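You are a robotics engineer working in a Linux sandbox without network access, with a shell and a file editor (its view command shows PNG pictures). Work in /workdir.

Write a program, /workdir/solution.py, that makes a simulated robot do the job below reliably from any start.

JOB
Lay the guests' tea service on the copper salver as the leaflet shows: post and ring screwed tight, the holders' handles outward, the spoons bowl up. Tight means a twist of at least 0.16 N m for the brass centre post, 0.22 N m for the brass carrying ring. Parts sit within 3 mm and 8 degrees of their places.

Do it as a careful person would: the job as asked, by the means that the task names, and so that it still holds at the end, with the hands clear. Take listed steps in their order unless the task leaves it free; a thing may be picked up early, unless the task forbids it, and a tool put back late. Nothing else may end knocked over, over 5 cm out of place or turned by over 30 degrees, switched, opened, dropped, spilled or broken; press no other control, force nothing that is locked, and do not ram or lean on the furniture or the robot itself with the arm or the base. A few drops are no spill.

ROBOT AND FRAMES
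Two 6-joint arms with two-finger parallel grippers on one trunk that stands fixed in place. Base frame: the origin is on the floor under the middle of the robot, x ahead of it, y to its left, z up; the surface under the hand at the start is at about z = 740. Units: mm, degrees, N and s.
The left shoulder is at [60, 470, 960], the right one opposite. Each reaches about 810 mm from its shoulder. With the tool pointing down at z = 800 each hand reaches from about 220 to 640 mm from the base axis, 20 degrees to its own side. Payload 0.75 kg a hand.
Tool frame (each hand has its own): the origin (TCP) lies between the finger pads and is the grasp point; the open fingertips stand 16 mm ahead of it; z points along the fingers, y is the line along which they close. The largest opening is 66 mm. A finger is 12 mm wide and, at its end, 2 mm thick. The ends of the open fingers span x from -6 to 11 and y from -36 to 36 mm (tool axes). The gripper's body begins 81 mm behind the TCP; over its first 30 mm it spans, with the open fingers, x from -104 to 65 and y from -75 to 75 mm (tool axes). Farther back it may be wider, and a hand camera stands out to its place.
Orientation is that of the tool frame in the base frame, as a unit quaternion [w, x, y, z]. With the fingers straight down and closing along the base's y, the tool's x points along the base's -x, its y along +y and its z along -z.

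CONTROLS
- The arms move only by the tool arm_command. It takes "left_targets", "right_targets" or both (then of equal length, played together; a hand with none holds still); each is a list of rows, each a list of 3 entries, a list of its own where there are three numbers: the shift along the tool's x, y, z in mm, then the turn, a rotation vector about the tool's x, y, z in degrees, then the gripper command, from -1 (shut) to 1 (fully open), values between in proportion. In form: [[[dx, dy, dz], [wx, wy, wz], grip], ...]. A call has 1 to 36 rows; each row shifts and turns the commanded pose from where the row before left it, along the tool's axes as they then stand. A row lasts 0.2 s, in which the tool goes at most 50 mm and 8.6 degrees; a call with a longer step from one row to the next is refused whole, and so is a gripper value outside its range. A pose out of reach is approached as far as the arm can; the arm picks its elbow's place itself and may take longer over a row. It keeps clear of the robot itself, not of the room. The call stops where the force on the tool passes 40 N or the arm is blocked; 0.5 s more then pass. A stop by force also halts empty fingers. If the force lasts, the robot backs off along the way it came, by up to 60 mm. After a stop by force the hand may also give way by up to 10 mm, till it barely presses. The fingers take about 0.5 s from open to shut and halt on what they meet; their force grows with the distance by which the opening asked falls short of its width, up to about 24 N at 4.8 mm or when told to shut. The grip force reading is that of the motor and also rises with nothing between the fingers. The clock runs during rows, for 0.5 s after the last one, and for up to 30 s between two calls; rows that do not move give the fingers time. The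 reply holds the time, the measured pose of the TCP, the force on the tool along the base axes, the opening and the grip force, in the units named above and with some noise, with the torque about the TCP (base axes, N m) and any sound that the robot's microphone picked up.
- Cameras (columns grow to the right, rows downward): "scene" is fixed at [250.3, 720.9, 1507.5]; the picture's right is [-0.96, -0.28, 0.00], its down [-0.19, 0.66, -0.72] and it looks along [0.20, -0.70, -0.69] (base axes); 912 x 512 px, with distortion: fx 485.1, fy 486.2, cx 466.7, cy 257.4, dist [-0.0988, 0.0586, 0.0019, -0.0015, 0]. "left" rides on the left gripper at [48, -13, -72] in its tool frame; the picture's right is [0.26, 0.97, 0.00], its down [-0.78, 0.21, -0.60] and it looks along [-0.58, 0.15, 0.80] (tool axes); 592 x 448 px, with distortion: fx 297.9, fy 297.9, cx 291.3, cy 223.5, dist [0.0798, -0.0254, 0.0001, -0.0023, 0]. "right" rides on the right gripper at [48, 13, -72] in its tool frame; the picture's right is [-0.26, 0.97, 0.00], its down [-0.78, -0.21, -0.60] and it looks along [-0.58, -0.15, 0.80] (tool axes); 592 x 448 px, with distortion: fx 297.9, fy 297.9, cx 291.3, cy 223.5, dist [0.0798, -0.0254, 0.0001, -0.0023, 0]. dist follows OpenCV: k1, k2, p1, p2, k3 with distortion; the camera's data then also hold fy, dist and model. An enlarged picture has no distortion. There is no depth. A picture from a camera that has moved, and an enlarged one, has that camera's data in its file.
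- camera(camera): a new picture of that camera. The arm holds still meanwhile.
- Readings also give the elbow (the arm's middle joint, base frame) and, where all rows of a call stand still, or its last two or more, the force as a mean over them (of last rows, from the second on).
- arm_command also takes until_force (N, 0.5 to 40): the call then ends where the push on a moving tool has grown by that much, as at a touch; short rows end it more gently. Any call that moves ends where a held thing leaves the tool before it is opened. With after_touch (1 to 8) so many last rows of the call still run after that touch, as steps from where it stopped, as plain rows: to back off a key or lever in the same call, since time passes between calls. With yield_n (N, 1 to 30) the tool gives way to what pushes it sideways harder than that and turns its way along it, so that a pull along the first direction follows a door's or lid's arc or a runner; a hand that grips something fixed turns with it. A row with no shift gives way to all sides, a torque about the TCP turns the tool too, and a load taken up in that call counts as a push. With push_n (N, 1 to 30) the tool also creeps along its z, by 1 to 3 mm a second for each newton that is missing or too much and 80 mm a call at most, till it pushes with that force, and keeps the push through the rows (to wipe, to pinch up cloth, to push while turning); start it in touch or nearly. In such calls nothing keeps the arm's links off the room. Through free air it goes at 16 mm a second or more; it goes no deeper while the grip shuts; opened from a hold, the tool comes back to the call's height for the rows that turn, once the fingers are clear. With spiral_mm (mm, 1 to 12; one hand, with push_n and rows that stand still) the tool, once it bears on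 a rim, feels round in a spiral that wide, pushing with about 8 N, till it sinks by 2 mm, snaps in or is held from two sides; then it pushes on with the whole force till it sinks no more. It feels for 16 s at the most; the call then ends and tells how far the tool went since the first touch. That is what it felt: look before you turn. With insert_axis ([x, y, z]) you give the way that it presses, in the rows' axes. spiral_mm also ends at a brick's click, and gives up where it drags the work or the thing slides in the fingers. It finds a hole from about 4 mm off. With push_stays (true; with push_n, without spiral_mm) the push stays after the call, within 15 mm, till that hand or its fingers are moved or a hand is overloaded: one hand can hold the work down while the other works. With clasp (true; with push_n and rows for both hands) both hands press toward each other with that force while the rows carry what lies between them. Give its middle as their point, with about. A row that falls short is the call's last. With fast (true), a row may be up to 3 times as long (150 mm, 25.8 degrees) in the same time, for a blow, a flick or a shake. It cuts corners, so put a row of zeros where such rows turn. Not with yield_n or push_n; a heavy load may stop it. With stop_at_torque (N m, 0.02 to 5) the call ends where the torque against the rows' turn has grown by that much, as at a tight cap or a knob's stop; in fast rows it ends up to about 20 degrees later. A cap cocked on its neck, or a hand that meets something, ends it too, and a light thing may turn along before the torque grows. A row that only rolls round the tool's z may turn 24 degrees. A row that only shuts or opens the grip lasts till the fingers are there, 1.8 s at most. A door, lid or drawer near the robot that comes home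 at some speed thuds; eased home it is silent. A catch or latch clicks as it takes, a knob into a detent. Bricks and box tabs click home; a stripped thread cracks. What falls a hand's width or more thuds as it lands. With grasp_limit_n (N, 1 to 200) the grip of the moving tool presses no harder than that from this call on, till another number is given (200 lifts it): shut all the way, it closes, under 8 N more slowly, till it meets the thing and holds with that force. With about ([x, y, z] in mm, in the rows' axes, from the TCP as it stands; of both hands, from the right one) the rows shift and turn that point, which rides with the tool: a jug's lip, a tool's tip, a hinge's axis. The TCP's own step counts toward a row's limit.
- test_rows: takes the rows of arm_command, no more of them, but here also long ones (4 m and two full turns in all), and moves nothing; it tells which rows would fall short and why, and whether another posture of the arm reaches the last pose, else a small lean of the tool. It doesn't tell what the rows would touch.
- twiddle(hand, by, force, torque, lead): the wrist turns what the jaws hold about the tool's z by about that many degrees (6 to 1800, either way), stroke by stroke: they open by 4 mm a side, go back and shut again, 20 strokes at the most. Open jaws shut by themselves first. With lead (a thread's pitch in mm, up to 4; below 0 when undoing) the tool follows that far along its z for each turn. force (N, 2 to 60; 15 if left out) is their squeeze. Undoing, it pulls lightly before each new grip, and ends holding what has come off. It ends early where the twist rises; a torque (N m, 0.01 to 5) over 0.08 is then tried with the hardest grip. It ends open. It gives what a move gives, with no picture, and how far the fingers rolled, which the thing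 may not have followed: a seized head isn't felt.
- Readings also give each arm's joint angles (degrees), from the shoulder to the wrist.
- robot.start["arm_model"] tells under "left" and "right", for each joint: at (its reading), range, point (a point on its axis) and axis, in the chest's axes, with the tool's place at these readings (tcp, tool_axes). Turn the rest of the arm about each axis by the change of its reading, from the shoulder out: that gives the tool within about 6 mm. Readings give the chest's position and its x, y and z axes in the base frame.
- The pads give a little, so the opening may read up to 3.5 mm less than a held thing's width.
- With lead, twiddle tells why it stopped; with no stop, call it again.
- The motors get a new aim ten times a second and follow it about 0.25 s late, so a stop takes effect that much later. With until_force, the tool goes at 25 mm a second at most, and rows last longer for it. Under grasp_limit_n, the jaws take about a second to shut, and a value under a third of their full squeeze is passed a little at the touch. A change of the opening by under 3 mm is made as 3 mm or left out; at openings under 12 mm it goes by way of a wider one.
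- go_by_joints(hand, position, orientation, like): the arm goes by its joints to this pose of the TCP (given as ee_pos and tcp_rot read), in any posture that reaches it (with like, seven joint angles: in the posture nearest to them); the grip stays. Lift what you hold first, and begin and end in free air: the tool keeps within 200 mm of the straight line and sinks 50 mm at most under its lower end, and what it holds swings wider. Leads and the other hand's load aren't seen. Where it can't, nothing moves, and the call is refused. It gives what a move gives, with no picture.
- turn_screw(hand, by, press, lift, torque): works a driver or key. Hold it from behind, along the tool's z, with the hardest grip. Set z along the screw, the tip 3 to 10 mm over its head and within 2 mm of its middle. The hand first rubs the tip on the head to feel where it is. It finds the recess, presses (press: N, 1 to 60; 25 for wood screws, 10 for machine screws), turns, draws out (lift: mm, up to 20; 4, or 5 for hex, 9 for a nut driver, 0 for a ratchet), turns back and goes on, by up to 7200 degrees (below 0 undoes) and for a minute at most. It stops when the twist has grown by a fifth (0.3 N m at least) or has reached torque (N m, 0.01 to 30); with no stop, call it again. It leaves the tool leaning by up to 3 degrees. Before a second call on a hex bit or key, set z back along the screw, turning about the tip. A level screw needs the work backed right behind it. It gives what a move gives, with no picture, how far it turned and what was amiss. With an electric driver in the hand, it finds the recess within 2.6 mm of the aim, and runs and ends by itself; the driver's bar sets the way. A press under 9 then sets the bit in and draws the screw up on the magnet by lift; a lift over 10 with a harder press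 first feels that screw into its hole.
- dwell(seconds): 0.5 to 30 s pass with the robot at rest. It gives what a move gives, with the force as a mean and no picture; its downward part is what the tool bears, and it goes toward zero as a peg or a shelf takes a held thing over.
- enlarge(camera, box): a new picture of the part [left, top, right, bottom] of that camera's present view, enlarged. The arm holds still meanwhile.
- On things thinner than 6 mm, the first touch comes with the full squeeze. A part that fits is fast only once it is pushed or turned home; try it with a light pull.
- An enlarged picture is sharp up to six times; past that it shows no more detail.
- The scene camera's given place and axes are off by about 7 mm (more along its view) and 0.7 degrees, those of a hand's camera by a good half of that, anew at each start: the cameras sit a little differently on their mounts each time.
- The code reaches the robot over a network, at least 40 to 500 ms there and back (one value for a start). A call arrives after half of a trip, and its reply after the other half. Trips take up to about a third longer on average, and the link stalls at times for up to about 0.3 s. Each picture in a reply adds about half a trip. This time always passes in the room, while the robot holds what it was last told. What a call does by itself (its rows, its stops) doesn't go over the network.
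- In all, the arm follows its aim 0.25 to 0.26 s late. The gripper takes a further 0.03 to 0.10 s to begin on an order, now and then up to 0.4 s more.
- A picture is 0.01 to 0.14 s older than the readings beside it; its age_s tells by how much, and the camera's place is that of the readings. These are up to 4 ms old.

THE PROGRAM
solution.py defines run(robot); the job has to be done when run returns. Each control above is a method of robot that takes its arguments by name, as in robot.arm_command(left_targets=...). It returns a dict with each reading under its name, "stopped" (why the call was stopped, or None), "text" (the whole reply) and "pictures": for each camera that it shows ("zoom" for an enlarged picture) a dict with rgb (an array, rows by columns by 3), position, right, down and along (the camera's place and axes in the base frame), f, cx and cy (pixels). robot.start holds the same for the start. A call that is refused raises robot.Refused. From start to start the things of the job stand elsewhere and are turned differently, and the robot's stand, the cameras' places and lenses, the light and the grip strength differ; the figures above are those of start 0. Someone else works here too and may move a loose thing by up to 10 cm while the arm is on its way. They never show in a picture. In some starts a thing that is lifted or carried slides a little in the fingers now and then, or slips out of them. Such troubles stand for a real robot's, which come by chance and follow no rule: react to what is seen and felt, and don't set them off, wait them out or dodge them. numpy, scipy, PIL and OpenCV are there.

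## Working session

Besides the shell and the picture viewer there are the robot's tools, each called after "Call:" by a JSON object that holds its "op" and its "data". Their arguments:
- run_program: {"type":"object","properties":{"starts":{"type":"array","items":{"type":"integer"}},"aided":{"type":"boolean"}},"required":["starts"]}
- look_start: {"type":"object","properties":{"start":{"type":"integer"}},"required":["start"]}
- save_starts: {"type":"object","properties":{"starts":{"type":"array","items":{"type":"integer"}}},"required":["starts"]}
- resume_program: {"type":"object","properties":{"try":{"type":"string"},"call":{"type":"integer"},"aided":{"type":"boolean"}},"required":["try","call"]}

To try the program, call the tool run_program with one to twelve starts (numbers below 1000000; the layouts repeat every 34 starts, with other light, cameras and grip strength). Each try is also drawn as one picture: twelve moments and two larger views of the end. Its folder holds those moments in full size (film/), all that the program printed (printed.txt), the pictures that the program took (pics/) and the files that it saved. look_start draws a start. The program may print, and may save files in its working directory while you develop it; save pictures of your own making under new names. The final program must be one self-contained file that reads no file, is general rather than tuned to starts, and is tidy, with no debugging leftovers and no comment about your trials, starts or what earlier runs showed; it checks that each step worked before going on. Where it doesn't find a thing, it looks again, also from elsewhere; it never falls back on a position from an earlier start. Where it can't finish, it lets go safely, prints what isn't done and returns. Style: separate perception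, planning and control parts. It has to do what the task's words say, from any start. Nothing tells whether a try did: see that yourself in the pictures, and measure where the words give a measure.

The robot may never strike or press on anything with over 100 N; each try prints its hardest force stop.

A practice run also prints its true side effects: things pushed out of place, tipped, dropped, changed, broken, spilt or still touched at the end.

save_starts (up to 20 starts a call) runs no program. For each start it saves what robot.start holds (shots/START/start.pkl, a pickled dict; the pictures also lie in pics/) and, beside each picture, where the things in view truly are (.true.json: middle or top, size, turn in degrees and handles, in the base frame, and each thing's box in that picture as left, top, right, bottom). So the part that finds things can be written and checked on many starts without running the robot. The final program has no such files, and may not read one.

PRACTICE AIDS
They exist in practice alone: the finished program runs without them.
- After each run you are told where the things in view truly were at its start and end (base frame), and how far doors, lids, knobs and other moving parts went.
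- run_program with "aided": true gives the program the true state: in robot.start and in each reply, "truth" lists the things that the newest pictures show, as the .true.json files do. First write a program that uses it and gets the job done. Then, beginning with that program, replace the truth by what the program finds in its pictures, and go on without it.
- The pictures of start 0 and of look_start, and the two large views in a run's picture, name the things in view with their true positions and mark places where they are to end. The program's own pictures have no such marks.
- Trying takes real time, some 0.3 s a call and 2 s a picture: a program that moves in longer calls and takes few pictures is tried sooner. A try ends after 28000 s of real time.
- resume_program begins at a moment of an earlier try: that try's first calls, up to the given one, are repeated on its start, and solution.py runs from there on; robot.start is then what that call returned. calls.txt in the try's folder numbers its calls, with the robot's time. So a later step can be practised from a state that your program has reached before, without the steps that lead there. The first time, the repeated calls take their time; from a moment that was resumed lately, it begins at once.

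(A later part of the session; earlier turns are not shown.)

```bash
cd /workdir; sed -n 300,521p src/d_planning.py
```

```text
def last_resorts(world, thing, pose):
    """The place that a held thing came from, and free places where it may be left with the lean that it has at the pose."""
    spots, turns = free_spots(world, thing, thing.kind.shape.radius), turn(Z, circle(8)) @ shift(*-pose[:3, 3]) @ pose
    return [origin_of(world, thing)] + [Place(pose) for pose in stood(thing.kind, turns, spots, spots[:, 2]).reshape(-1, 4, 4)]


class Transfer:
    """A plan to take a thing with one hand and put it down; `via` is the place, if that isn't yet its own."""

    def __init__(self, cost, thing=None, hand=None, via=None, grasp_costs=None, tipping=False):
        self.cost, self.thing, self.hand, self.via, self.grasp_costs = cost, thing, hand, via, grasp_costs
        self.tipping, self.grasp = tipping, None

    def misgivings(self):
        """The costs that a failure with the chosen grasp adds to all grasps, most to those like it."""
        if self.grasp is None:
            return 1.0
        steps = to_step(inverse(self.grasp.pose) @ grasps_of(self.thing.kind).pose)
        return 0.3 + 1.2 * np.exp(-norm(steps[:, :3]) / 15 - norm(steps[:, 3:]) / (25 * DEG))


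def plan_transfer(world, things, place, penalties, close):
    """The best way to bring one of the things to the place, or at least nearer to it; None if there is none.

    `penalties` maps a thing and a hand to the cost of each grasp that earlier failures add; `close` is as for Clutter.
    """
    kind = things[0].kind
    grasps, clutters = grasps_of(kind), {thing: Clutter(world, thing, close=close) for thing in things}
    taking = {(thing, hand): origin_of(world, thing).costs(clutters[thing], hand, grasps).min(0) + grasps.cost
              + penalties.get((thing, hand), 0) for thing in things for hand in SIDE}
    ease = {thing: min(taking[thing, hand].min() for hand in SIDE) for thing in things}
    things = sorted((thing for thing in things if np.isfinite(ease[thing])), key=ease.get)
    if not things:
        return None
    if kind is SPOON:
        # A spoon in a tube bars the way to the stands behind it, so the awkward ones go first.
        things = [max(things, key=ease.get)]
    clutter = clutters[things[0]] if len(things) == 1 else Clutter(world, close=close)
    leaving = {hand: place.costs(clutter, hand, grasps).min(0) for hand in SIDE}
    tipping = place.foot and min((costs + grasps.cost).min() for costs in leaving.values()) > 2.5
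    if tipping:
        place.allow_tipping()
        leaving = {hand: place.costs(clutter, hand, grasps).min(0) for hand in SIDE}
    best = min((Transfer((taking[thing, hand] + leaving[hand]).min(), thing, hand, None, leaving[hand], tipping)
                for thing in things for hand in SIDE), key=lambda plan: plan.cost)
    for thing in things:
        if ease[thing] + RELAY_COST > best.cost or thing.place is not None:
            break
        for via in stopovers(world, thing):
            there = {hand: via.costs(clutters[thing], hand, grasps) for hand in SIDE}
            if not kind.period:
                there = {hand: costs.min(0, keepdims=True) for hand, costs in there.items()}
            onward = np.min([(there[hand] + leaving[hand] + grasps.cost).min(1) for hand in SIDE], 0)
            for hand in SIDE:
                totals = (there[hand] + taking[thing, hand]).min(1) + onward + RELAY_COST
                if totals.min() < best.cost:
                    spin = totals.argmin()
                    stop = Place(via.poses[spin], via.depth) if kind.period else via
                    best = Transfer(totals.min(), thing, hand, stop, there[hand][spin])
            if best.cost < 2 * RELAY_COST:
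                return best
    if np.isfinite(best.cost):
        return best
    return plan_righting(world, things, taking, clutters) if things[0].place is None else None


def plan_righting(world, things, taking, clutters):
    """A transfer that leaves one of the things upright, or else lying so that it can be set upright; or None."""
    best, grasps = Transfer(np.inf), grasps_of(things[0].kind)
    from_the_top = np.where(tilt_of(grasps.pose) > 117 * DEG, grasps.cost, np.inf)
    for thing in things:
        for lean in (lean for lean in thing.kind.rests if lean * DEG < tilt_of(thing.pose) + 10 * DEG and lean < 110):
            for via in stopovers(world, thing, lean):
                if norm(via.pose[:2, 3] - thing.pose[:2, 3]) < 30 and not lean or best.cost < lean / 10:
                    continue
                there = {hand: via.costs(clutters[thing], hand, grasps).min(0) for hand in SIDE}
                onward = min((costs + from_the_top).min() for costs in there.values()) + lean / 10
                best = min([best] + [Transfer((there[hand] + taking[thing, hand]).min() + onward, thing, hand, via, there[hand])
                                     for hand in SIDE], key=lambda plan: plan.cost)
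    return best if np.isfinite(best.cost) else None


def plan_grip(world, plan, penalty, near=None):
    """The grasp for a transfer and the tool's pose for it, if need be near a given one; None if there is none."""
    origin, grasps = origin_of(world, plan.thing), grasps_of(plan.thing.kind)
    costs = origin.costs(Clutter(world, plan.thing), plan.hand, grasps) + grasps.cost + plan.grasp_costs + penalty
    tools = origin.poses[:, None] @ grasps.pose
    if near is not None:
        costs += 4 * norm(to_step(inverse(near) @ tools)[..., 3:]) + 0.02 * norm(tools[..., :3, 3] - near[:3, 3])
    spin, index = np.unravel_index(costs.argmin(), costs.shape)
    return (index, tools[spin, index]) if np.isfinite(costs.min()) else None


def plan_release(clutter, hand, grasp, places, near=None):
    """The first of the places that a held thing can be put in, and its pose there; None if there is none."""
    for place in places:
        costs = place.costs(clutter, hand, grasp[None])[:, 0]
        if near is not None:
            costs += 4 * norm(to_step(inverse(near) @ place.poses @ grasp.pose)[..., 3:])
        if np.isfinite(costs.min()):
            return place, place.poses[costs.argmin()]
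    return None


def rising(hand, joints, lift):
    """The joint angles along a straight lift; the tool leans where the arm would be too short."""
    start = tool_pose(hand, joints)
    span = np.linspace(max(norm(wrist_of(start) - SHOULDER[hand]), EASY_SPAN), EASY_SPAN, 12)
    tools = within_reach(hand, shift(*np.linspace(np.zeros(3), lift, 12).T) @ start, span=span)[0]
    way = np.unwrap(np.vstack([joints, joints_for(hand, tools)[1:]]), axis=0)
    way = way[:np.argmax(np.r_[np.isnan(way).any(1), True])]
    return np.clip(way, np.minimum(JOINT_LOW, joints), np.maximum(JOINT_HIGH, joints))


def plan_route(clutter, hand, start, goal, opening, load=np.zeros((0, 3)), lowest=CARRY_HEIGHT):
    """Legs of joint angles from start to goal: up, across and down, as low as is free; None if no height is."""
    def kept(leg):
        return np.minimum(*clutter.room(hand, leg, opening, load))

    def way_up(joints, height):
        tool = tool_pose(hand, joints)
        rise = max(0, height - carry(tool, np.vstack([[0, opening / 2, FINGERTIP], [0, -opening / 2, FINGERTIP], load]))[:, 2].min())
        drifts = np.zeros(2), 0.3 * unit(tool[:2, 3] - clutter.axis[:2]), -0.6 * tool[:2, 2]
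        ways = [rising(hand, joints, rise * np.r_[drift, 1]) for drift in drifts]
        way, margins = max(((way, kept(way)) for way in ways), key=lambda option: (option[1].min(), option[1].mean()))
        return way if margins.min() >= min(margins[0], 4) else None

    for height in np.arange(lowest, 1130, 22):
        up, down = way_up(start, height), way_up(goal, height)
        if up is not None and down is not None:
            across = np.linspace(up[-1], down[-1], int(np.abs(down[-1] - up[-1]).max() / (1.5 * DEG)) + 3)
            if kept(across).min() == len(clutter.MARGINS):
                return [up, across, down[::-1]]
    return None


SIGHT_SPAN, SIGHT_CELLS = np.array([0.88, 0.66]), 41        # the tangents of half the cameras' angles of view


@functools.cache
def sight_of(hand):
    """Which directions of a hand's camera the open fingers leave free."""
    rays = np.column_stack(grid(*(np.linspace(-span, span, SIGHT_CELLS) for span in SIGHT_SPAN), [1]))
    hidden = fingers_hide(carry(CAMERA_MOUNT[hand], 300 * rays), CAMERA_MOUNT[hand][:3, 3], FULL_OPENING, 5)
    return np.pad(~hidden.reshape(SIGHT_CELLS, SIGHT_CELLS)[1:-1, 1:-1], 1)


def coverage(hand, cameras, spots):
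    """How well, from 0 to 1, a camera at each of the poses shows what stands at each of the spots."""
    shown = 1
    for height in (0, 45):
        ahead = carry(inverse(cameras), spots + height * UP)
        slant = ahead[..., :2] / np.maximum(ahead[..., 2:], 1) / SIGHT_SPAN
        index = np.round((np.clip(slant, -1, 1) + 1) * (SIGHT_CELLS - 1) / 2).astype(int)
        shown = shown * sight_of(hand)[index[..., 0], index[..., 1]]
    distance = norm(spots - cameras[..., None, :3, 3])
    steepness = (cameras[..., None, 2, 3] - spots[:, 2]) / distance
    return shown * np.clip((450 - distance) / 170, 0, 1) * np.clip((steepness - 0.45) / 0.25, 0, 1)


def viewpoints(clutter, hand, targets, slants, distances):
    """Random poses of a hand's camera from which it looks at the targets, with their postures; only those that are free."""
    azimuth, spin, slant, distance = RANDOM.uniform(*np.array([(0, 2 * np.pi), (0, 2 * np.pi), slants, distances]).T,
                                                    (len(targets), 4)).T
    cameras = (shift(*targets.T) @ turn(Z, azimuth) @ turn(Y, np.pi + slant) @ turn(Z, spin) @ shift(z=-distance)
               @ turn(X, -20 * DEG))
    postures = joints_for(hand, cameras @ inverse(CAMERA_MOUNT[hand]))
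    live = np.flatnonzero(strain(postures) < 0.5)[:600]
    live = live[np.minimum(*clutter.room(hand, postures[live], FULL_OPENING)) == len(clutter.MARGINS)]
    return cameras[live], postures[live]


def plan_look(clutter, hand, joints, spots, needs, earlier):
    """The posture whose picture does most for the spots' needs, and its gain.

    It keeps away from the places of the earlier views' cameras.
    """
    targets = spots[RANDOM.choice(len(spots), 5000, p=needs / needs.sum())]
    cameras, postures = viewpoints(clutter, hand, targets, (0, 0.8), (220, 340))
    if not len(cameras):
        return None, 0.0
    gains = coverage(hand, cameras, spots) @ needs
    merits = gains * (1 - 0.05 * np.abs(postures - joints).max(1))
    for view in earlier:
        merits *= np.clip(norm(cameras[:, :3, 3] - view.camera[:3, 3]) / 120, 0.3, 1)
    return postures[merits.argmax()], gains[merits.argmax()]


def plan_watch(world, clutter, hand, joints, pose):
    """The posture from which a hand's camera best shows the flat of a spoon's handle at a pose; None if there is none."""
    handle = carry(pose, np.linspace(0, 50, 8)[:, None] * UP)
    cameras, postures = viewpoints(clutter, hand, np.tile(handle[0], (10000, 1)), (0.6, 1.05), (260, 460))
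    rays = cameras[:, :3, 3] - handle[0]
    merits = np.abs(rays @ pose[:3, 1]) / norm(rays) ** 2 * (1 - 0.1 * np.abs(postures - joints).max(1))
    tried = np.argsort(-merits)[::4]
    for i in tried:
        merits[i] *= 1.1 - np.any([shape.hides(carry(inverse(at), handle), carry(inverse(at), cameras[i, :3, 3]))
                                   for shape, at in world.bodies()], 0).mean()
    return postures[tried[merits[tried].argmax()]] if len(tried) else None


PULL, PULL_OPENING = 38.0, 40.0
EASY_DISTANCE = 556.0       # from a shoulder to where its hand works upright over the post


def plan_pull(world):
    """How to slide the salver nearer by one of its tubes: the hand, the tool's pose and the shift; None if needless."""
    salver = world.calibration.salver()
    hand, other = sorted(SIDE, key=lambda hand: norm((salver[:3, 3] - SHOULDER[hand])[:2]))
    if norm((salver[:3, 3] - SHOULDER[hand])[:2]) < EASY_DISTANCE or norm((salver - world.calibration.mat())[:2, 3]) > 11:
        return None
    pulls = carry(turn(Z, circle(36)), [PULL, 0, 0])
    ends = (salver[:3, 3] + pulls)[:, :2]
    room = cKDTree(np.vstack([carry(thing.pose, thing.kind.hull)[:, :2] for thing in world.things])).query(ends)[0]
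    pull = pulls[np.argmin(norm(ends - SHOULDER[hand][:2]) + 0.35 * norm(ends - SHOULDER[other][:2])
                           + 10 * np.maximum(SALVER_RADIUS + 12 - room, 0))]
    tube = max(salver @ TUBES, key=lambda tube: tube[:3, 3] @ pull)
    tools = tube @ turn(Z, circle(12)) @ turn(Y, np.pi) @ shift(-3, 0, -29)
    joints = joints_for(hand, tools)
    tools, joints = tools[np.isfinite(strain(joints))], joints[np.isfinite(strain(joints))]
    costs = strain(joints) + Clutter(world).cost(hand, joints, np.full(len(joints), PULL_OPENING))
    return (hand, tools[costs.argmin()], pull) if np.isfinite(costs).any() else None
```

```bash
cd /workdir; cat src/b_models.py
```

```text
# ======================================================================================================================
# Models of the things and of the gripper
# ======================================================================================================================

TABLE_Z, MAT_Z = 740.0, 752.0
MAT_EXTENT = np.array([[-149.0, -359.0], [168.4, 357.4]])      # in the mat's frame, whose origin is under the salver
LEAFLET_FOOT, LEAFLET_SPAN = 198.0, (-260.0, 345.0)            # the strip behind the mat in which the leaflet leans
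SALVER_RADIUS, SALVER_FLOOR = 126.0, 4.0
EDGE_SPACING = 1.5


class Piece:
    """A turned piece: its profile (radius, height) runs from below, round the outside, to the top."""

    def __init__(self, profile, place=np.eye(4), solid=True, clarity=1.0, crease=25 * DEG):
        self.profile, self.place = np.array(profile, float), place
        self.solid, self.clarity, self.crease = solid, clarity, crease
        self.steps = np.diff(self.profile, axis=0)
        self.normals = unit(np.column_stack([self.steps[:, 1], -self.steps[:, 0]]))

    def rims(self):
        """Samples of its circular edges: point, tangent, the normals of both faces, whether sharp, clarity."""
        linear, rows = self.place[:3, :3], []
        for (radius, height), below, above in zip(self.profile[1:-1], self.normals[:-1], self.normals[1:]):
            angle = circle(max(10, int(2 * np.pi * radius * norm(linear[:, 0]) / EDGE_SPACING)))
            out = np.column_stack([np.cos(angle), np.sin(angle), 0 * angle])
            faces = [(out * across + UP * along) @ np.linalg.inv(linear) for across, along in (below, above)]
            sharp = np.full(len(angle), below @ above < np.cos(self.crease))
            rows.append(np.column_stack([carry(self.place, out * radius + UP * height), np.cross(UP, out) @ linear.T,
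                                         *faces, sharp, np.full(len(angle), self.clarity)]))
        return rows

    def flanks(self):
        """Samples along its sides, whose outline depends on the view: radius, height, direction, side, clarity."""
        rows = []
        for start, step in zip(self.profile, self.steps):
            count = int(round(norm(step) / EDGE_SPACING)) if abs(step[1]) > 0.01 else 0
            rows += [(*(start + step * (i + 0.5) / count), *step, side, self.clarity)
                     for i in range(count) for side in (-1, 1)]
        return np.array(rows).reshape(-1, 6)

    def skin(self, spacing):
        points = []
        for start, step in zip(self.profile, self.steps):
            for radius, height in np.linspace(start, start + step, int(norm(step) / spacing) + 1, endpoint=False):
                angle = circle(int(2 * np.pi * radius / spacing) + 2)
                points.append(np.column_stack([radius * np.cos(angle), radius * np.sin(angle), height + 0 * angle]))
        return carry(self.place, np.vstack(points + [[[0, 0, self.profile[-1, 1]]]]))


def rod(start, end, radius):
    """A round bar in the x-z plane."""
    dx, dz = np.subtract(end, start)
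    return Piece([(radius, 0), (radius, np.hypot(dx, dz))], shift(start[0], 0, start[1]) @ turn(Y, np.arctan2(dx, dz)))


def line(start, end, faces=(UP, UP), sharp=True, spacing=EDGE_SPACING):
    """Samples of a straight edge, in the form of Piece.rims."""
    start, end = np.array(start, float), np.array(end, float)
    points = np.linspace(start, end, max(2, int(norm(end - start) / spacing)))
    return np.column_stack([points, np.tile([*unit(end - start), *faces[0], *faces[1], sharp, 1], (len(points), 1))])


class Shape:
    """The edges that a rigid thing shows to a camera, and what it hides from it."""

    def __init__(self, pieces=(), lines=()):
        self.pieces = list(pieces)
        self.rims = np.vstack([rows for piece in self.pieces for rows in piece.rims()] + list(lines))
        self.places = np.array([piece.place for piece in self.pieces]).reshape(-1, 4, 4)
        self.backs = np.linalg.inv(self.places)
        flanks = [np.insert(piece.flanks(), 0, i, 1) for i, piece in enumerate(self.pieces)]
        self.flanks = np.vstack(flanks + [np.zeros((0, 7))])
        self.cones = np.array([(i, *(start - 0.15 * normal), *step) for i, piece in enumerate(self.pieces) if piece.solid
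                               for start, step, normal in zip(piece.profile, piece.steps, piece.normals)]).reshape(-1, 5)
        self.centre = (self.rims[:, :3].min(0) + self.rims[:, :3].max(0)) / 2
        self.radius = norm(self.rims[:, :3] - self.centre).max() + 1

    def edges(self, eye, spacing):
        """The edge samples that are seen from the eye, about `spacing` apart: points, tangents, clarity."""
        rims, flanks = (rows[(np.arange(len(rows)) * 0.618034) % 1 < EDGE_SPACING / spacing]
                        for rows in (self.rims, self.flanks))
        first, second = (np.sum(rims[:, i:i + 3] * (eye - rims[:, :3]), 1) > 0 for i in (6, 9))
        rims = rims[(first != second) | (first & (rims[:, 12] > 0))]
        index = flanks[:, 0].astype(int)
        radius, height, widening, rise, side, clarity = flanks[:, 1:].T
        local = carry(self.backs, eye)[index]
        cosine = (radius + widening / rise * (local[:, 2] - height)) / (norm(local[:, :2]) + 1e-9)
        angle = np.arctan2(local[:, 1], local[:, 0]) + side * np.arccos(np.clip(cosine, -1, 1))
        points, tangents = (np.einsum("nij,nj->ni", self.places[index, :3, :3],
                                      np.column_stack([r * np.cos(angle), r * np.sin(angle), z]))
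                            for r, z in ((radius, height), (widening, rise)))
        outline = np.column_stack([points + self.places[index, :3, 3], tangents, clarity])[np.abs(cosine) < 1]
        samples = np.vstack([rims[:, [0, 1, 2, 3, 4, 5, 13]], outline])
        return samples[~self.hides(samples[:, :3], eye)]

    def hides(self, points, eye):
        """Whether the thing stands between the eye and each of the points."""
        rays = points - eye
        nearest = np.clip(rays @ (self.centre - eye) / np.sum(rays ** 2, 1), 0, 1)
        hidden = norm(eye + nearest[:, None] * rays - self.centre) < self.radius
        if not hidden.any():
            return hidden
        index = self.cones[:, 0].astype(int)
        radius, height, widening, rise = self.cones[:, 1:].T
        rise = np.where(np.abs(rise) < 1e-3, 1e-3, rise)
        ex, ey, ez = carry(self.backs, eye)[index].T
        dx, dy, dz = (rays[hidden] @ self.backs[index, axis, :3].T for axis in (X, Y, Z))
        at_eye, growth = radius + widening / rise * (ez - height), widening / rise * dz
        a, b = dx * dx + dy * dy - growth ** 2 + 1e-12, dx * ex + dy * ey - at_eye * growth
        square = b * b - a * (ex * ex + ey * ey - at_eye ** 2)
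        root, end, hit = np.sqrt(np.maximum(square, 0)), 1 - 0.8 / norm(rays[hidden])[:, None], False
        for along in ((-b - root) / a, (-b + root) / a):
            level = (ez + along * dz - height) / rise
            hit = hit | ((square > 0) & (level >= 0) & (level <= 1) & (along > 0) & (along < end)).any(1)
        hidden[hidden] = hit
        return hidden


class Blocks:
    """A body made of convex blocks, each given by its corners."""

    def __init__(self, blocks):
        self.corners = np.vstack(blocks).astype(float)
        hulls = [ConvexHull(block) for block in blocks]
        self.faces = [np.unique(hull.equations.round(4), axis=0).astype(np.float32) for hull in hulls]
        self.triangles = np.vstack([hull.points[hull.simplices] for hull in hulls])

    def contains(self, points, margin=0.0):
        return np.any([(points @ faces[:, :3].T + faces[:, 3]).max(1) < margin for faces in self.faces], 0)

    def hides(self, points, eye, margin):
        hidden = np.zeros(len(points), bool)
        for faces in self.faces:
            rate = (points - eye) @ faces[:, :3].T
            crossing = (margin - faces[:, :3] @ eye - faces[:, 3]) / np.where(rate == 0, 1e-9, rate)
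            enters, leaves = np.where(rate < 0, crossing, 0).max(1), np.where(rate >= 0, crossing, 1).min(1)
            hidden |= np.maximum(enters, 0) < np.minimum(leaves, 1)
        return hidden

    def skin(self, spacing):
        """Points on its surface, the corners among them."""
        points = []
        for triangle in self.triangles:
            count = int(norm(triangle - np.roll(triangle, 1, 0)).max() / spacing * 2) + 2
            a, b = grid(np.arange(count + 1), np.arange(count + 1))
            points.append(np.column_stack([a, b, count - a - b])[a + b <= count] @ triangle / count)
        points = np.vstack(points)
        return np.vstack([self.corners, sparse(points[~self.contains(points, -0.5)], spacing)])


def box(xs, ys, zs):
    return np.column_stack(grid(xs, ys, zs))


# The finger on the +y side, with y counted from half the opening. Sections: z, least and most x, least and most y.
FINGER_SECTIONS = np.array([(16, -1.6, 8.5, 0.3, 2.3), (-20, -14.2, 16, 3.9, 17.3), (-37, -21, 20, 5.4, 24),
                            (-45, -28, 28, 6, 26), (-55, -29, 29, 7, 26), (-60, -21, 21, 7, 26), (-75, -20, 20, 7, 26)])
FINGER = Blocks([np.vstack([box(row[1:3], row[3:], row[:1]) for row in FINGER_SECTIONS[a:b]])
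                 for a, b in ((0, 3), (2, 6), (5, 7))])
FINGER_OUTLINE = [(16, 17.33, -20), (8.46, 2.28, 16), (8.46, 0.57, 16), (-1.54, 0.57, 16), (-20.9, 5.82, -40)]
GRIPPER_BODY = {hand: Blocks([
    box((-18, 18), (-75, 75), (-98, -74)), box((-30, 30), (-75, 75), (-101, -95)), box((-38, 15), (-22, 22), (-135, -88)),
    box((18, 45), (-9 * side, -18 * side), (-89, -81)),
    np.array([(x, y * side, z) for x, z in ((54, -69), (65, -81), (52, -93), (41, -80)) for y in (-4, -24)]),
    np.array([(x, y, z) for x, z in ((-101, -95), (-111, -117), (-76, -139), (-38, -139), (-38, -116)) for y in (-23, 23)]),
    np.vstack([box((-42, 42), (-20, 20), (-225, -133)), box((-20, 20), (-42, 42), (-225, -133))])])
    for hand, side in SIDE.items()}
FINGER_SKIN, BODY_SKIN = FINGER.skin(5.5), {hand: body.skin(12) for hand, body in GRIPPER_BODY.items()}
FOREARM_SKIN = Piece([(28, -200), (28, 0)]).skin(25)


def on_finger(points, opening):
    """Points of the tool frame, in the frame of the finger on their side."""
    folded = points.copy()
    folded[..., 1] = np.abs(folded[..., 1]) - opening / 2
    return folded


def fingers_hide(points, eye, opening, margin):
    return np.any([FINGER.hides(points * flip - [0, opening / 2, 0], eye * flip - [0, opening / 2, 0], margin)
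                   for flip in np.array([[1, 1, 1], [1, -1, 1]])], 0)


def pinch(points, opening):
    """How wide the fingers stand when they have closed on points of the tool's frame, and where their middle is."""
    low, high, face = (np.interp(-points[:, 2], -FINGER_SECTIONS[:, 0], FINGER_SECTIONS[:, i]) for i in (1, 2, 3))
    caught = (points[:, 2] < FINGERTIP) & (points[:, 0] > low) & (points[:, 0] < high) & (np.abs(points[:, 1]) < opening / 2 + face)
    one, other = (np.max(side * points[caught, 1] - face[caught], initial=-opening) for side in (1, -1))
    return one + other, (one - other) / 2


def fingers_shape(opening):
    outlines = [np.add(FINGER_OUTLINE, [0, opening / 2, 0]) * [1, side, 1] for side in (1, -1)]
    return Shape(lines=[line(a, b, (-UP, -UP)) for outline in outlines for a, b in zip(outline, outline[1:])])


class Site:
    """A place to pinch a thing: the point between the pads, the width, and the ways that the fingers may close.

    `headings` are the directions of the closing line about the thing's axis. `depth` tells how far the fingertips pass
    the point, and `aside` where it lies along the tool's x. `hold` is the cost of an insecure grip, and `swivel` that of
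    each radian the tool leans. The grip may come out wider by `slack`, as on a curved wall, and the open fingers have
    `spare` more room than the width.
    """

    def __init__(self, point, width, headings=(0.0,), depth=11.0, hold=0.0, swivel=0.5, aside=3.0, slack=0.0, spare=16.0):
        self.point, self.width, self.headings, self.depth = np.array(point, float), width, headings, depth
        self.hold, self.swivel, self.aside, self.slack = hold, swivel, aside, slack
        self.opening = min(width + spare, FULL_OPENING)


class Kind:
    """A kind of part. `rests` are its leans when it lies loose, and `period` the turn that maps it onto itself."""

    def __init__(self, name, count, pieces, sites, rests, period=0.0, lines=(), bulk=None):
        self.name, self.count, self.sites, self.rests, self.period = name, count, sites, rests, period
        self.shape = Shape(pieces, lines)
        self.skin, self.fine_skin = (np.vstack([piece.skin(step) for piece in bulk or pieces]) for step in (4.5, 1.8))
        hull = ConvexHull(self.skin)
        self.hull, self.faces = self.skin[hull.vertices], hull.equations[::4]
        self.height = self.skin[:, 2].max()
        self.templates = {}


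def make_mat():
    (x0, y0), (x1, y1) = MAT_EXTENT
    corners, lines = np.array([(x0, y0, 0), (x1, y0, 0), (x1, y1, 0), (x0, y1, 0), (x0, y0, 0)]), []
    for a, b in zip(corners, corners[1:]):
        out, down = unit(np.cross(b - a, UP)), (TABLE_Z - MAT_Z) * UP
        lines += [line(a, b, (UP, out), False), line(a + down, b + down, (-UP, out), False)]
    return Shape([Piece([(0, 0), (11, 0), (11, 32), (4.6, 32), (4.6, 2)], place) for place in STANDS], lines)


def make_salver():
    pieces = [Piece([(0, 0), (119, 0), (126, 14), (122.8, 14), (118, 4), (0, 4)]),
              Piece([(17, 4), (16, 4), (14, 12), (3.9, 12), (3.9, 21), (3, 22), (0, 22)])]
    pieces += [Piece([(25, 0), (24, 0), (24, 7), (21.8, 7), (21, 0)], seat) for seat in SEATS]
    return Shape(pieces + [Piece([(8.4, 0), (7.4, 0), (7.4, 40), (6.1, 40), (5.2, 20)], tube) for tube in TUBES])


def make_holder():
    body = [(0, 0), (20, 0), (20, 9.2), (28, 9.2), (28, 42)]
    bends = [(28, 16.8), (43.8, 18.4), (48.3, 22.7), (48.3, 35.8), (43.8, 40.2), (28, 39.1)]
    handle = [rod(a, b, 2.4) for a, b in zip(bends, bends[1:])]
    walls = [Site([26.7 * np.cos(a), 26.7 * np.sin(a), 37], 2.6, [a, a + np.pi], 6, 1.5, 1.0, slack=3.0, spare=13)
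             for a in np.outer([1, -1], [90, 120, 135, 145, 150, 155, 160]).ravel() * DEG]
    return Kind("holder", 4, [Piece(body + [(26.4, 42), (25.5, 40.7), (25.5, 13), (0, 13)])] + handle,
                [Site((0, 0, 31), 56, circle(24)), Site((0, 0, 36), 56, circle(24), 6, 0.4)] + walls, (0, 90, 180), 2 * np.pi,
                bulk=[Piece(body + [(25.4, 42)])] + handle)


def make_glass():
    body = [(0, 0), (17.6, 0), (22.4, 6), (24.5, 17), (20.8, 45.5), (21.2, 55.5), (24.7, 71.6), (28.6, 86)]
    band = Piece([(27.1, 81.6), (27.5, 81.5), (28.6, 86), (28.2, 86.1), (27.1, 81.6), (27.5, 81.5)], crease=np.pi)
    return Kind("glass", 4, [Piece(body, solid=False, clarity=0.35, crease=np.pi), band],
                [Site((0, 0, 82), 57, depth=12, swivel=1.5), Site((0, 0, 50), 41.5, depth=9, hold=0.7, swivel=0.2)],
                (0, 86, 180), bulk=[Piece(body + [(27, 86)])])


def make_lid():
    profile = [(0, 0), (24, 0), (24, 5.8), (29, 5.8), (29, 7.3), (22.3, 14.2), (13, 18.7), (3.5, 21), (6.5, 25), (6.5, 33),
               (2.5, 37), (0, 37)]
    sites = [Site((0, 0, 29), 13, depth=6), Site((0, 0, 6.6), 58, depth=4, hold=1.5)]
    return Kind("lid", 4, [Piece(profile, crease=33 * DEG)], sites, (0, 131))


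def make_post():
    profile = [(0, 0), (13.3, 0), (13.1, 11.6), (7.7, 11.6), (5.7, 19), (5.7, 66), (13.8, 66), (13.8, 80), (3.8, 80),
               (3.8, 123), (3, 124), (0, 124)]
    return Kind("post", 1, [Piece(profile)], [Site((0, 0, 73), 27.6, aside=0)], (0, 90))


def make_ring():
    angle = np.arange(14) * np.pi / 6
    hoop = Piece(np.column_stack([16.8 + 3.3 * np.cos(angle), 3.3 * np.sin(angle)]), shift(z=33) @ turn(X, np.pi / 2),
                 crease=np.pi)
    sites = [Site((0, 0, 49.8), 6.6, FLAT, 8, aside=1, spare=24)] + [
        Site((0, 0, 33), 40.2, (0, np.pi), depth, hold, aside=aside)
        for depth, hold, aside in ((12, 0.3, 3.5), (20, 0.7, 3.5), (3, 1.3, 3.5), (3, 1.3, 6))]
    return Kind("ring", 1, [Piece([(4, 2), (5.2, 0), (10.55, 0), (8.7, 12), (5, 16), (0, 16)]), hoop], sites, (0, 99), np.pi)


def make_dish():
    outside, tube = [(0, 0), (26, 0), (34, 7), (38, 22)], [(9, 1.2), (9, 34), (4.2, 34), (4.2, 1)]
    return Kind("dish", 1, [Piece(outside + [(36.7, 22), (33, 7.8), (25.7, 1.2)] + tube, crease=38 * DEG)],
                [Site((0, 0, 27), 18, depth=8)], (0, 158))


def make_spoon():
    angle = np.linspace(-np.pi / 2, np.pi / 2, 11)
    bowl = Piece(np.column_stack([9.4 * np.cos(angle), 89.6 + 15.4 * np.sin(angle)]), np.diag([1, 0.25, 1, 1]), crease=np.pi)
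    stem = [(4, 0), (4.5, 28), (2.2, 76)]
    lines = [line((sx * r0, sy * 1.1, z0), (sx * r1, sy * 1.1, z1), ((sx, 0, 0), (0, sy, 0)), False)
             for (r0, z0), (r1, z1) in zip(stem, stem[1:]) for sx in (1, -1) for sy in (1, -1)]
    lines += [line((-3.5, sy * 1.1, 0), (3.5, sy * 1.1, 0), (-UP, (0, sy, 0)), False) for sy in (1, -1)]
    sites = [Site((0, 0, 90), 4.8, FLAT, 10, spare=27), Site((0, 0, 92), 4.8, FLAT, 5, 1.0, spare=27),
             Site((0, 0, 90), 19, (0, np.pi), 1, 6.0)]
    return Kind("spoon", 4, [bowl], sites, (0, 90), np.pi,
                lines, [bowl, Piece(stem, np.diag([1, 0.3, 1, 1]))])


FLAT = (np.pi / 2, -np.pi / 2)      # the headings that pinch a thing in the x-z plane by its faces
STANDS = shift(144.6, -135.0 - 42.0 * np.arange(4))
SEATS = turn(Z, circle(4)) @ shift(80, 0, SALVER_FLOOR)
TUBES = turn(Z, circle(4) + np.pi / 4) @ shift(94, 0, SALVER_FLOOR) @ turn(Z, np.pi / 2)
MAT, SALVER = make_mat(), make_salver()
MAT_SKIN, SALVER_SKIN = (np.vstack([piece.skin(4.5) for piece in shape.pieces]) for shape in (MAT, SALVER))
SALVER_SKIN = SALVER_SKIN[SALVER_SKIN[:, 2] > SALVER_FLOOR + 1]
SPOON_SPIN = 0.0        # the leaflet turns the hollow of each bowl along a radius of the salver
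POST, DISH, RING, HOLDER = make_post(), make_dish(), make_ring(), make_holder()
GLASS, LID, SPOON = make_glass(), make_lid(), make_spoon()
# The leaflet: where the things of each kind go in the salver's frame, in the order of its steps.
LAYOUT = {POST: shift(z=[12]), DISH: shift(z=[92]), RING: shift(z=[126]), HOLDER: SEATS, GLASS: SEATS @ shift(z=13),
          LID: SEATS @ shift(z=93.2), SPOON: TUBES}
KINDS = tuple(LAYOUT)
TIGHT = {POST: 0.16, RING: 0.22}        # N m
THREAD_DEPTH = 5.0                      # from where a thread takes hold to where it is home
GLASS_BAND = carry(turn(Z, circle(40)), [28.0, 0, 83.8])
HANDLE_EDGES = np.array([(x, y, 40, 1, 0, 0, 1) for x in np.arange(30, 48) for y in (-2.4, 2.4)])
```

```bash
cd /workdir; grep -n "def weight_torques" -A22 src/a_geometry.py; grep -n "^def \|^class \|^[A-Z_]* *=" src/a_geometry.py; cat dev/harness.py; cat dev/x30.py; cat dev/ed.py
```

```text
155:def weight_torques(hand, q):
156-    """The torque (N m) that the arm's own weight puts on each joint."""
157-    frames = joint_frames(hand, q)
158-    points, axes = joint_axes(frames)
159-    loads = ((0.8, points[..., 1:3, :].mean(-2), 2), (0.8, points[..., 2:4, :].mean(-2), 3),
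160-             (0.9, carry(frames[-1], [-12.0, 0.0, -110.0]), 6))
161-    torques = np.zeros(q.shape)
162-    for mass, centre, joints in loads:
163-        levers = np.cross(centre[..., None, :] - points, -9.81e-3 * mass * UP)
164-        torques[..., :joints] += np.sum(levers * axes, -1)[..., :joints]
165-    return torques
166-
167-
168-def wrist_of(pose):
169-    return pose[..., :3, 3] - HAND_LENGTH * pose[..., :3, 2]
170-
171-
172-def joints_for(hand, pose):
173-    """The joint angles for the tool pose(s), elbow up; NaN where the arm is too short."""
174-    reach = wrist_of(pose) - SHOULDER[hand]
175-    cosine = (np.sum(reach ** 2, -1) - UPPER_SPAN ** 2 - FOREARM ** 2) / (2 * UPPER_SPAN * FOREARM)
176-    bend = np.arccos(np.where(np.abs(cosine) < 1, cosine, np.nan))
177-    waist = np.arctan2(reach[..., 1], reach[..., 0])
20:DEG = np.pi / 180
22:UP = np.array([0.0, 0.0, 1.0])
25:def turn(axis, angle):
37:def shift(x=0.0, y=0.0, z=0.0):
45:def to_pose(step):
53:def to_step(pose):
59:def inverse(pose):
67:def carry(pose, points):
75:def turned_about(point, spin):
82:def norm(vectors):
86:def unit(vectors):
90:def wrap(angle, period=2 * np.pi):
94:def tilt_of(pose):
98:def yaw_of(pose):
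102:def grid(*ranges):
107:def circle(count):
111:def sparse(points, spacing):
117:SIDE = {"left": 1, "right": -1}
118:SHOULDER = {hand: np.array([60.0, 470.0 * side, 960.0]) for hand, side in SIDE.items()}
122:CAMERA_MOUNT = {
128:def joint_frames(hand, q):
139:def tool_pose(hand, q):
143:def joint_axes(frames):
149:def jacobian(hand, q, point):
155:def weight_torques(hand, q):
168:def wrist_of(pose):
172:def joints_for(hand, pose):
183:def with_wrist(waist, shoulder, elbow, pose):
# ---------------------------------------------------------------- dev harness
import sys, pickle, time, io, traceback, os
np.set_printoptions(suppress=True, linewidth=220, precision=2)
class _P(pickle.Pickler):
    def persistent_id(s, o):
        if isinstance(o, Kind): return 'kind:' + o.name
        if isinstance(o, Tap): return 'robot'
class _U(pickle.Unpickler):
    def persistent_load(s, i): return s.robot if i == 'robot' else {k.name: k for k in KINDS}[i[5:]]
    def find_class(s, m, n): return globals()[n] if n in ('Job','World','Arm','Thing','Calibration','View','Grasp','Place','Transfer') else super().find_class(m, n)
def dump(o, f):
    for c in (Job, World, Arm, Thing, Calibration, View, Grasp, Place, Transfer):
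        c.__module__ = 'devmod'; setattr(sys.modules.setdefault('devmod', type(sys)('devmod')), c.__name__, c)
    with open(f, 'wb') as h: _P(h).dump(o)
def load(f, robot=None):
    u = _U(open(f, 'rb')); u.robot = robot; return u.load()
class Tap:
    def __init__(s, robot): s.robot, s.start, s.Refused, s.n, s.last, s.t, s.verbose = robot, robot.start, robot.Refused, 0, robot.start, 0, False
    def __getattr__(s, name):
        def call(**k):
            s.n += 1
            r = getattr(s.robot, name)(**k)
            if 'time_s' in r: s.last, s.t = r, r['time_s']
            if r.get('pictures'): s.pic = list(r['pictures'].values())[0]
            if r.get('stopped') or 'sound' in r or 'heard' in r.get('text', '') or s.verbose: log('  !', name, r.get('stopped'), [l for l in r['text'].split('\n') if not l.startswith(('left', 'right', 'chest', 'time'))])
            return r
        return call
TAP = None
def log(*a): print(f'[{TAP.n} {TAP.t:.0f}s {time.process_time():.0f}c]' if TAP else '', *a, flush=True)
def pstr(p): return f'{p[:3,3].round(1)} t{tilt_of(p)/DEG:.1f} y{yaw_of(p)/DEG:.0f}'
def sstr(p): return to_step(p) / [1, 1, 1, DEG, DEG, DEG]
def wrap_fn(owner, name, after=None, before=None):
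    f = getattr(owner, name) if owner else globals()[name]
    def g(*a, **k):
        if before: before(*a, **k)
        r = f(*a, **k)
        if after: after(r, *a, **k)
        return r
    setattr(owner, name, g) if owner else globals().__setitem__(name, g)
def overlay(view, rgb, items, k=1.5):
    im = cv2.resize(np.ascontiguousarray(rgb[..., ::-1]), None, fx=k, fy=k, interpolation=cv2.INTER_CUBIC); b = inverse(view.camera)
    for shape, pose, col in items:
        s = view.visible_edges(shape, b @ pose, [(a, b @ c) for a, c, _ in items if c is not pose], 6 / k)
        for p in view.project(carry(b @ pose, s[:, :3])): cv2.circle(im, tuple((((p + .5) * k - .5) * 16).astype(int).tolist()), 11, col, -1, cv2.LINE_AA, 4)
    return im
def world_items(w): return [(SALVER, w.calibration.salver(), (255, 0, 255)), (MAT, w.calibration.mat(), (255, 0, 255))] + [(t.kind.shape, t.pose, (0, 255, 0)) for t in w.things]
def checkpoint(job, extra=None):
    v, job.world.views = job.world.views, []
    dump((job, extra), f'state_{TAP.n}.pkl'); job.world.views = v; log('checkpoint', TAP.n)
def trace():
    def pic(v, arm):
        v.call = TAP.n; cv2.imwrite(f'look_{TAP.n}.png', TAP.pic['rgb'][..., ::-1])
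    wrap_fn(Arm, 'picture', pic)
    def loc(r, w, v, held=None):
        log(' locate', v.hand, r, 'mat', w.calibration.state[32:] / [1, 1, DEG, 1, 1, DEG], 'trim', sstr(inverse(tool_pose(v.hand, v.joints + w.calibration.joint_errors(v.hand, v.joints))) @ v.tool), 'tool', v.tool[:3, 3].round())
    def loc0(w, v, held=None):
        dump((w.calibration, w.things, held, v.hand, v.joints, v.opening, v.focal, v.centre, v.beside), f'look_{v.call}.pkl')
    wrap_fn(World, 'locate', loc, loc0)
    wrap_fn(None, 'refine', lambda r, w, vs, kind, pose, *a, **k: log('  refine', kind.name, pstr(r[0]), 'moved', (r[0][:3, 3] - pose[:3, 3]).round(1), 'sup', round(support(r[1]), 2), r[1].round().tolist()))
    last = {}
    wrap_fn(None, 'fit_thing', lambda r, *a, **k: last.update(m=r[1], p=r[0]))
    wrap_fn(None, 'fit_held', lambda r, w, v, kind, ih: log('  held', kind.name, *(('change', sstr(r @ inverse(ih)).round(1), 'foot', r[:3, 3].round(1), 'dfoot', (r - ih)[:3, 3].round(1), pstr(v[0].tool @ r)) if r is not None else ('NOT SEEN',)), 'sup', round(support(last['m']), 2), last['m'].round().tolist(), 'gap', v[0].opening))
    wrap_fn(None, 'fit_seated', lambda r, w, vs, kind, pose, *a, **k: log('  seated', kind.name, pstr(r[0]), 'moved', (r[0][:3, 3] - pose[:3, 3]).round(1), 'sup', round(support(r[1]), 2), r[1].round().tolist()))
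    wrap_fn(None, 'vanished', lambda r, *a: r and log('  VANISHED', [(t.kind.name, pstr(t.pose)) for t in r]))
    wrap_fn(None, 'recognise', lambda r, w, lo, hi, a: log('RECOGNISE', lo, hi, a, len(w.views), 'views; missing', [k.name for k in w.missing()], *([f'\n    T {t.kind.name} {t.middle.round()} t{tilt_of(t.pose)/DEG:.0f} {t.place}' for t in w.things if not hasattr(t, 'told') and not setattr(t, 'told', 1)])))
    def po(r, w, t, *a):
        l = min(inverse(w.calibration.salver() @ LAYOUT[t.kind]) @ t.pose, key=lambda p: norm(p[:3, 3])); h = t.kind.height / 2 * UP
        log('PLACE', t.kind.name, r, 'off', (carry(l, h) - h).round(1), f'tilt {tilt_of(l)/DEG:.1f} yaw {yaw_of(l)/DEG:.0f}')
    wrap_fn(World, 'place_of', po)
    wrap_fn(Job, 'fill', None, lambda job, kind, name: (checkpoint(job), log('FILL', kind.name, name)))
    wrap_fn(Setback, '__init__', lambda r, s, m: log('SETBACK', m))
    def sl(r, arm, tool, speed=STEADY, point=TCP, *a, **k):
        log('   slide', speed, 'err', carry(arm.tool, point) - carry(tool, point), sstr(inverse(tool) @ arm.tool)[3:], 'F', arm.readings['wrist_force'])
    wrap_fn(Arm, 'slide', sl)
    n0 = [0]
    wrap_fn(Arm, 'settle', lambda r, arm, tool, point=TCP, *a, **k: log('   settle', TAP.n - n0[0], 'err', carry(arm.tool, point) - carry(tool, point)), lambda *a, **k: n0.__setitem__(0, TAP.n))
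    wrap_fn(Arm, 'dip', lambda r, arm, tool, point, b: log('   dip err', carry(arm.tool, point) - carry(tool, point), 'F', arm.readings['wrist_force']))
    wrap_fn(Arm, 'twist', lambda r, arm, ax, ang, p: log('   twist', round(ang / DEG), p, r, 'roll', round(arm.reading[5] / DEG), arm.tool[:3, 3], 'F', arm.readings['wrist_force'], arm.gap))
    wrap_fn(Job, 'close_on', lambda r, job, t, tool: t.kind in TIGHT and log('  runout', job.grasp.runout.round(1), job.grasp.pose[:3, 3]))
    wrap_fn(Job, 'inspect', None, lambda job: (checkpoint(job), log('FILL inspect')))
    wrap_fn(None, 'plan_pull', lambda r, w: log('plan pull', r and (r[0], r[1][:3, 3], r[2])))
    wrap_fn(None, 'plan_watch', lambda r, w, c, h, j, p: log('plan watch', r is not None and (tool_pose(h, r) @ CAMERA_MOUNT[h])[:3, 3] - p[:3, 3], p[:3, 1]))
    wrap_fn(Job, 'lower', lambda r, *a: log('  LOWER short', round(r, 1)))
    wrap_fn(Arm, 'set_opening', lambda r, arm, o, **k: log('   grip', o, 'gap', arm.gap, arm.readings['grasp_force']))
    wrap_fn(None, 'plan_transfer', lambda r, *a: log('plan', r and (r.thing.kind.name, pstr(r.thing.pose), r.hand, round(r.cost, 1), r.via and r.via.pose[:3, 3])))
    wrap_fn(None, 'plan_grip', lambda r, w, p, *a: log(' grip', r and (r[0], 'w', grasps_of(p.thing.kind)[r[0]].width, r[1][:3, 3], r[1][:3, 2])))
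    wrap_fn(None, 'plan_release', lambda r, c, h, g, *a: log(' release', r and (r[0].name, pstr(r[1]), (r[1] @ g.pose)[:3, 2])))
def trace_follow():
    st={}
    def b(arm,way,*a,**k): st['q']=arm.joints; st['r']=arm.reading; st['t']=TAP.t
    def a(r,arm,way,speed,*a,**k):
        g=np.atleast_2d(way)[-1]; log('      f',round(speed),'want',(g-st['q'])/DEG,'err',(arm.joints-g)/DEG)
    wrap_fn(Arm,'follow',a,b)
true_run = run
def resume(robot, path):
    job, _ = load(path, robot); job.watching = getattr(job, 'watching', False)
    job.lay(); job.finish(); log('DUE', [(k.name, n) for k, n in job.due()])
def main(robot): true_run(robot)
def run(robot):
    global TAP
    sys.stdout = open('out.txt', 'w'); TAP = Tap(robot); trace()
    try: main(TAP)
    except Exception: traceback.print_exc(file=sys.stdout)
    log('end')

def main(robot):
    due = Job.due
    Job.due = lambda self: [s for s in due(self) if s[0] in (POST, SPOON)]
    true_run(robot)

def sub(path, old, new):
    path = '/workdir/src/' + {p[0]: p for p in __import__('os').listdir('/workdir/src')}[path] if len(path) == 1 else path
    s = open(path).read()
    assert s.count(old) == 1, (path, old, s.count(old))
    open(path, 'w').write(s.replace(old, new))
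def block(path, start, end, new):
    """replace from the start marker up to (not including) the end marker"""
    path = '/workdir/src/' + {p[0]: p for p in __import__('os').listdir('/workdir/src')}[path] if len(path) == 1 else path
    s = open(path).read()
    assert s.count(start) == 1, (path, start, s.count(start))
    a = s.index(start); b = s.index(end, a + len(start)) if end else len(s)
    open(path, 'w').write(s[:a] + new + s[b:])
```

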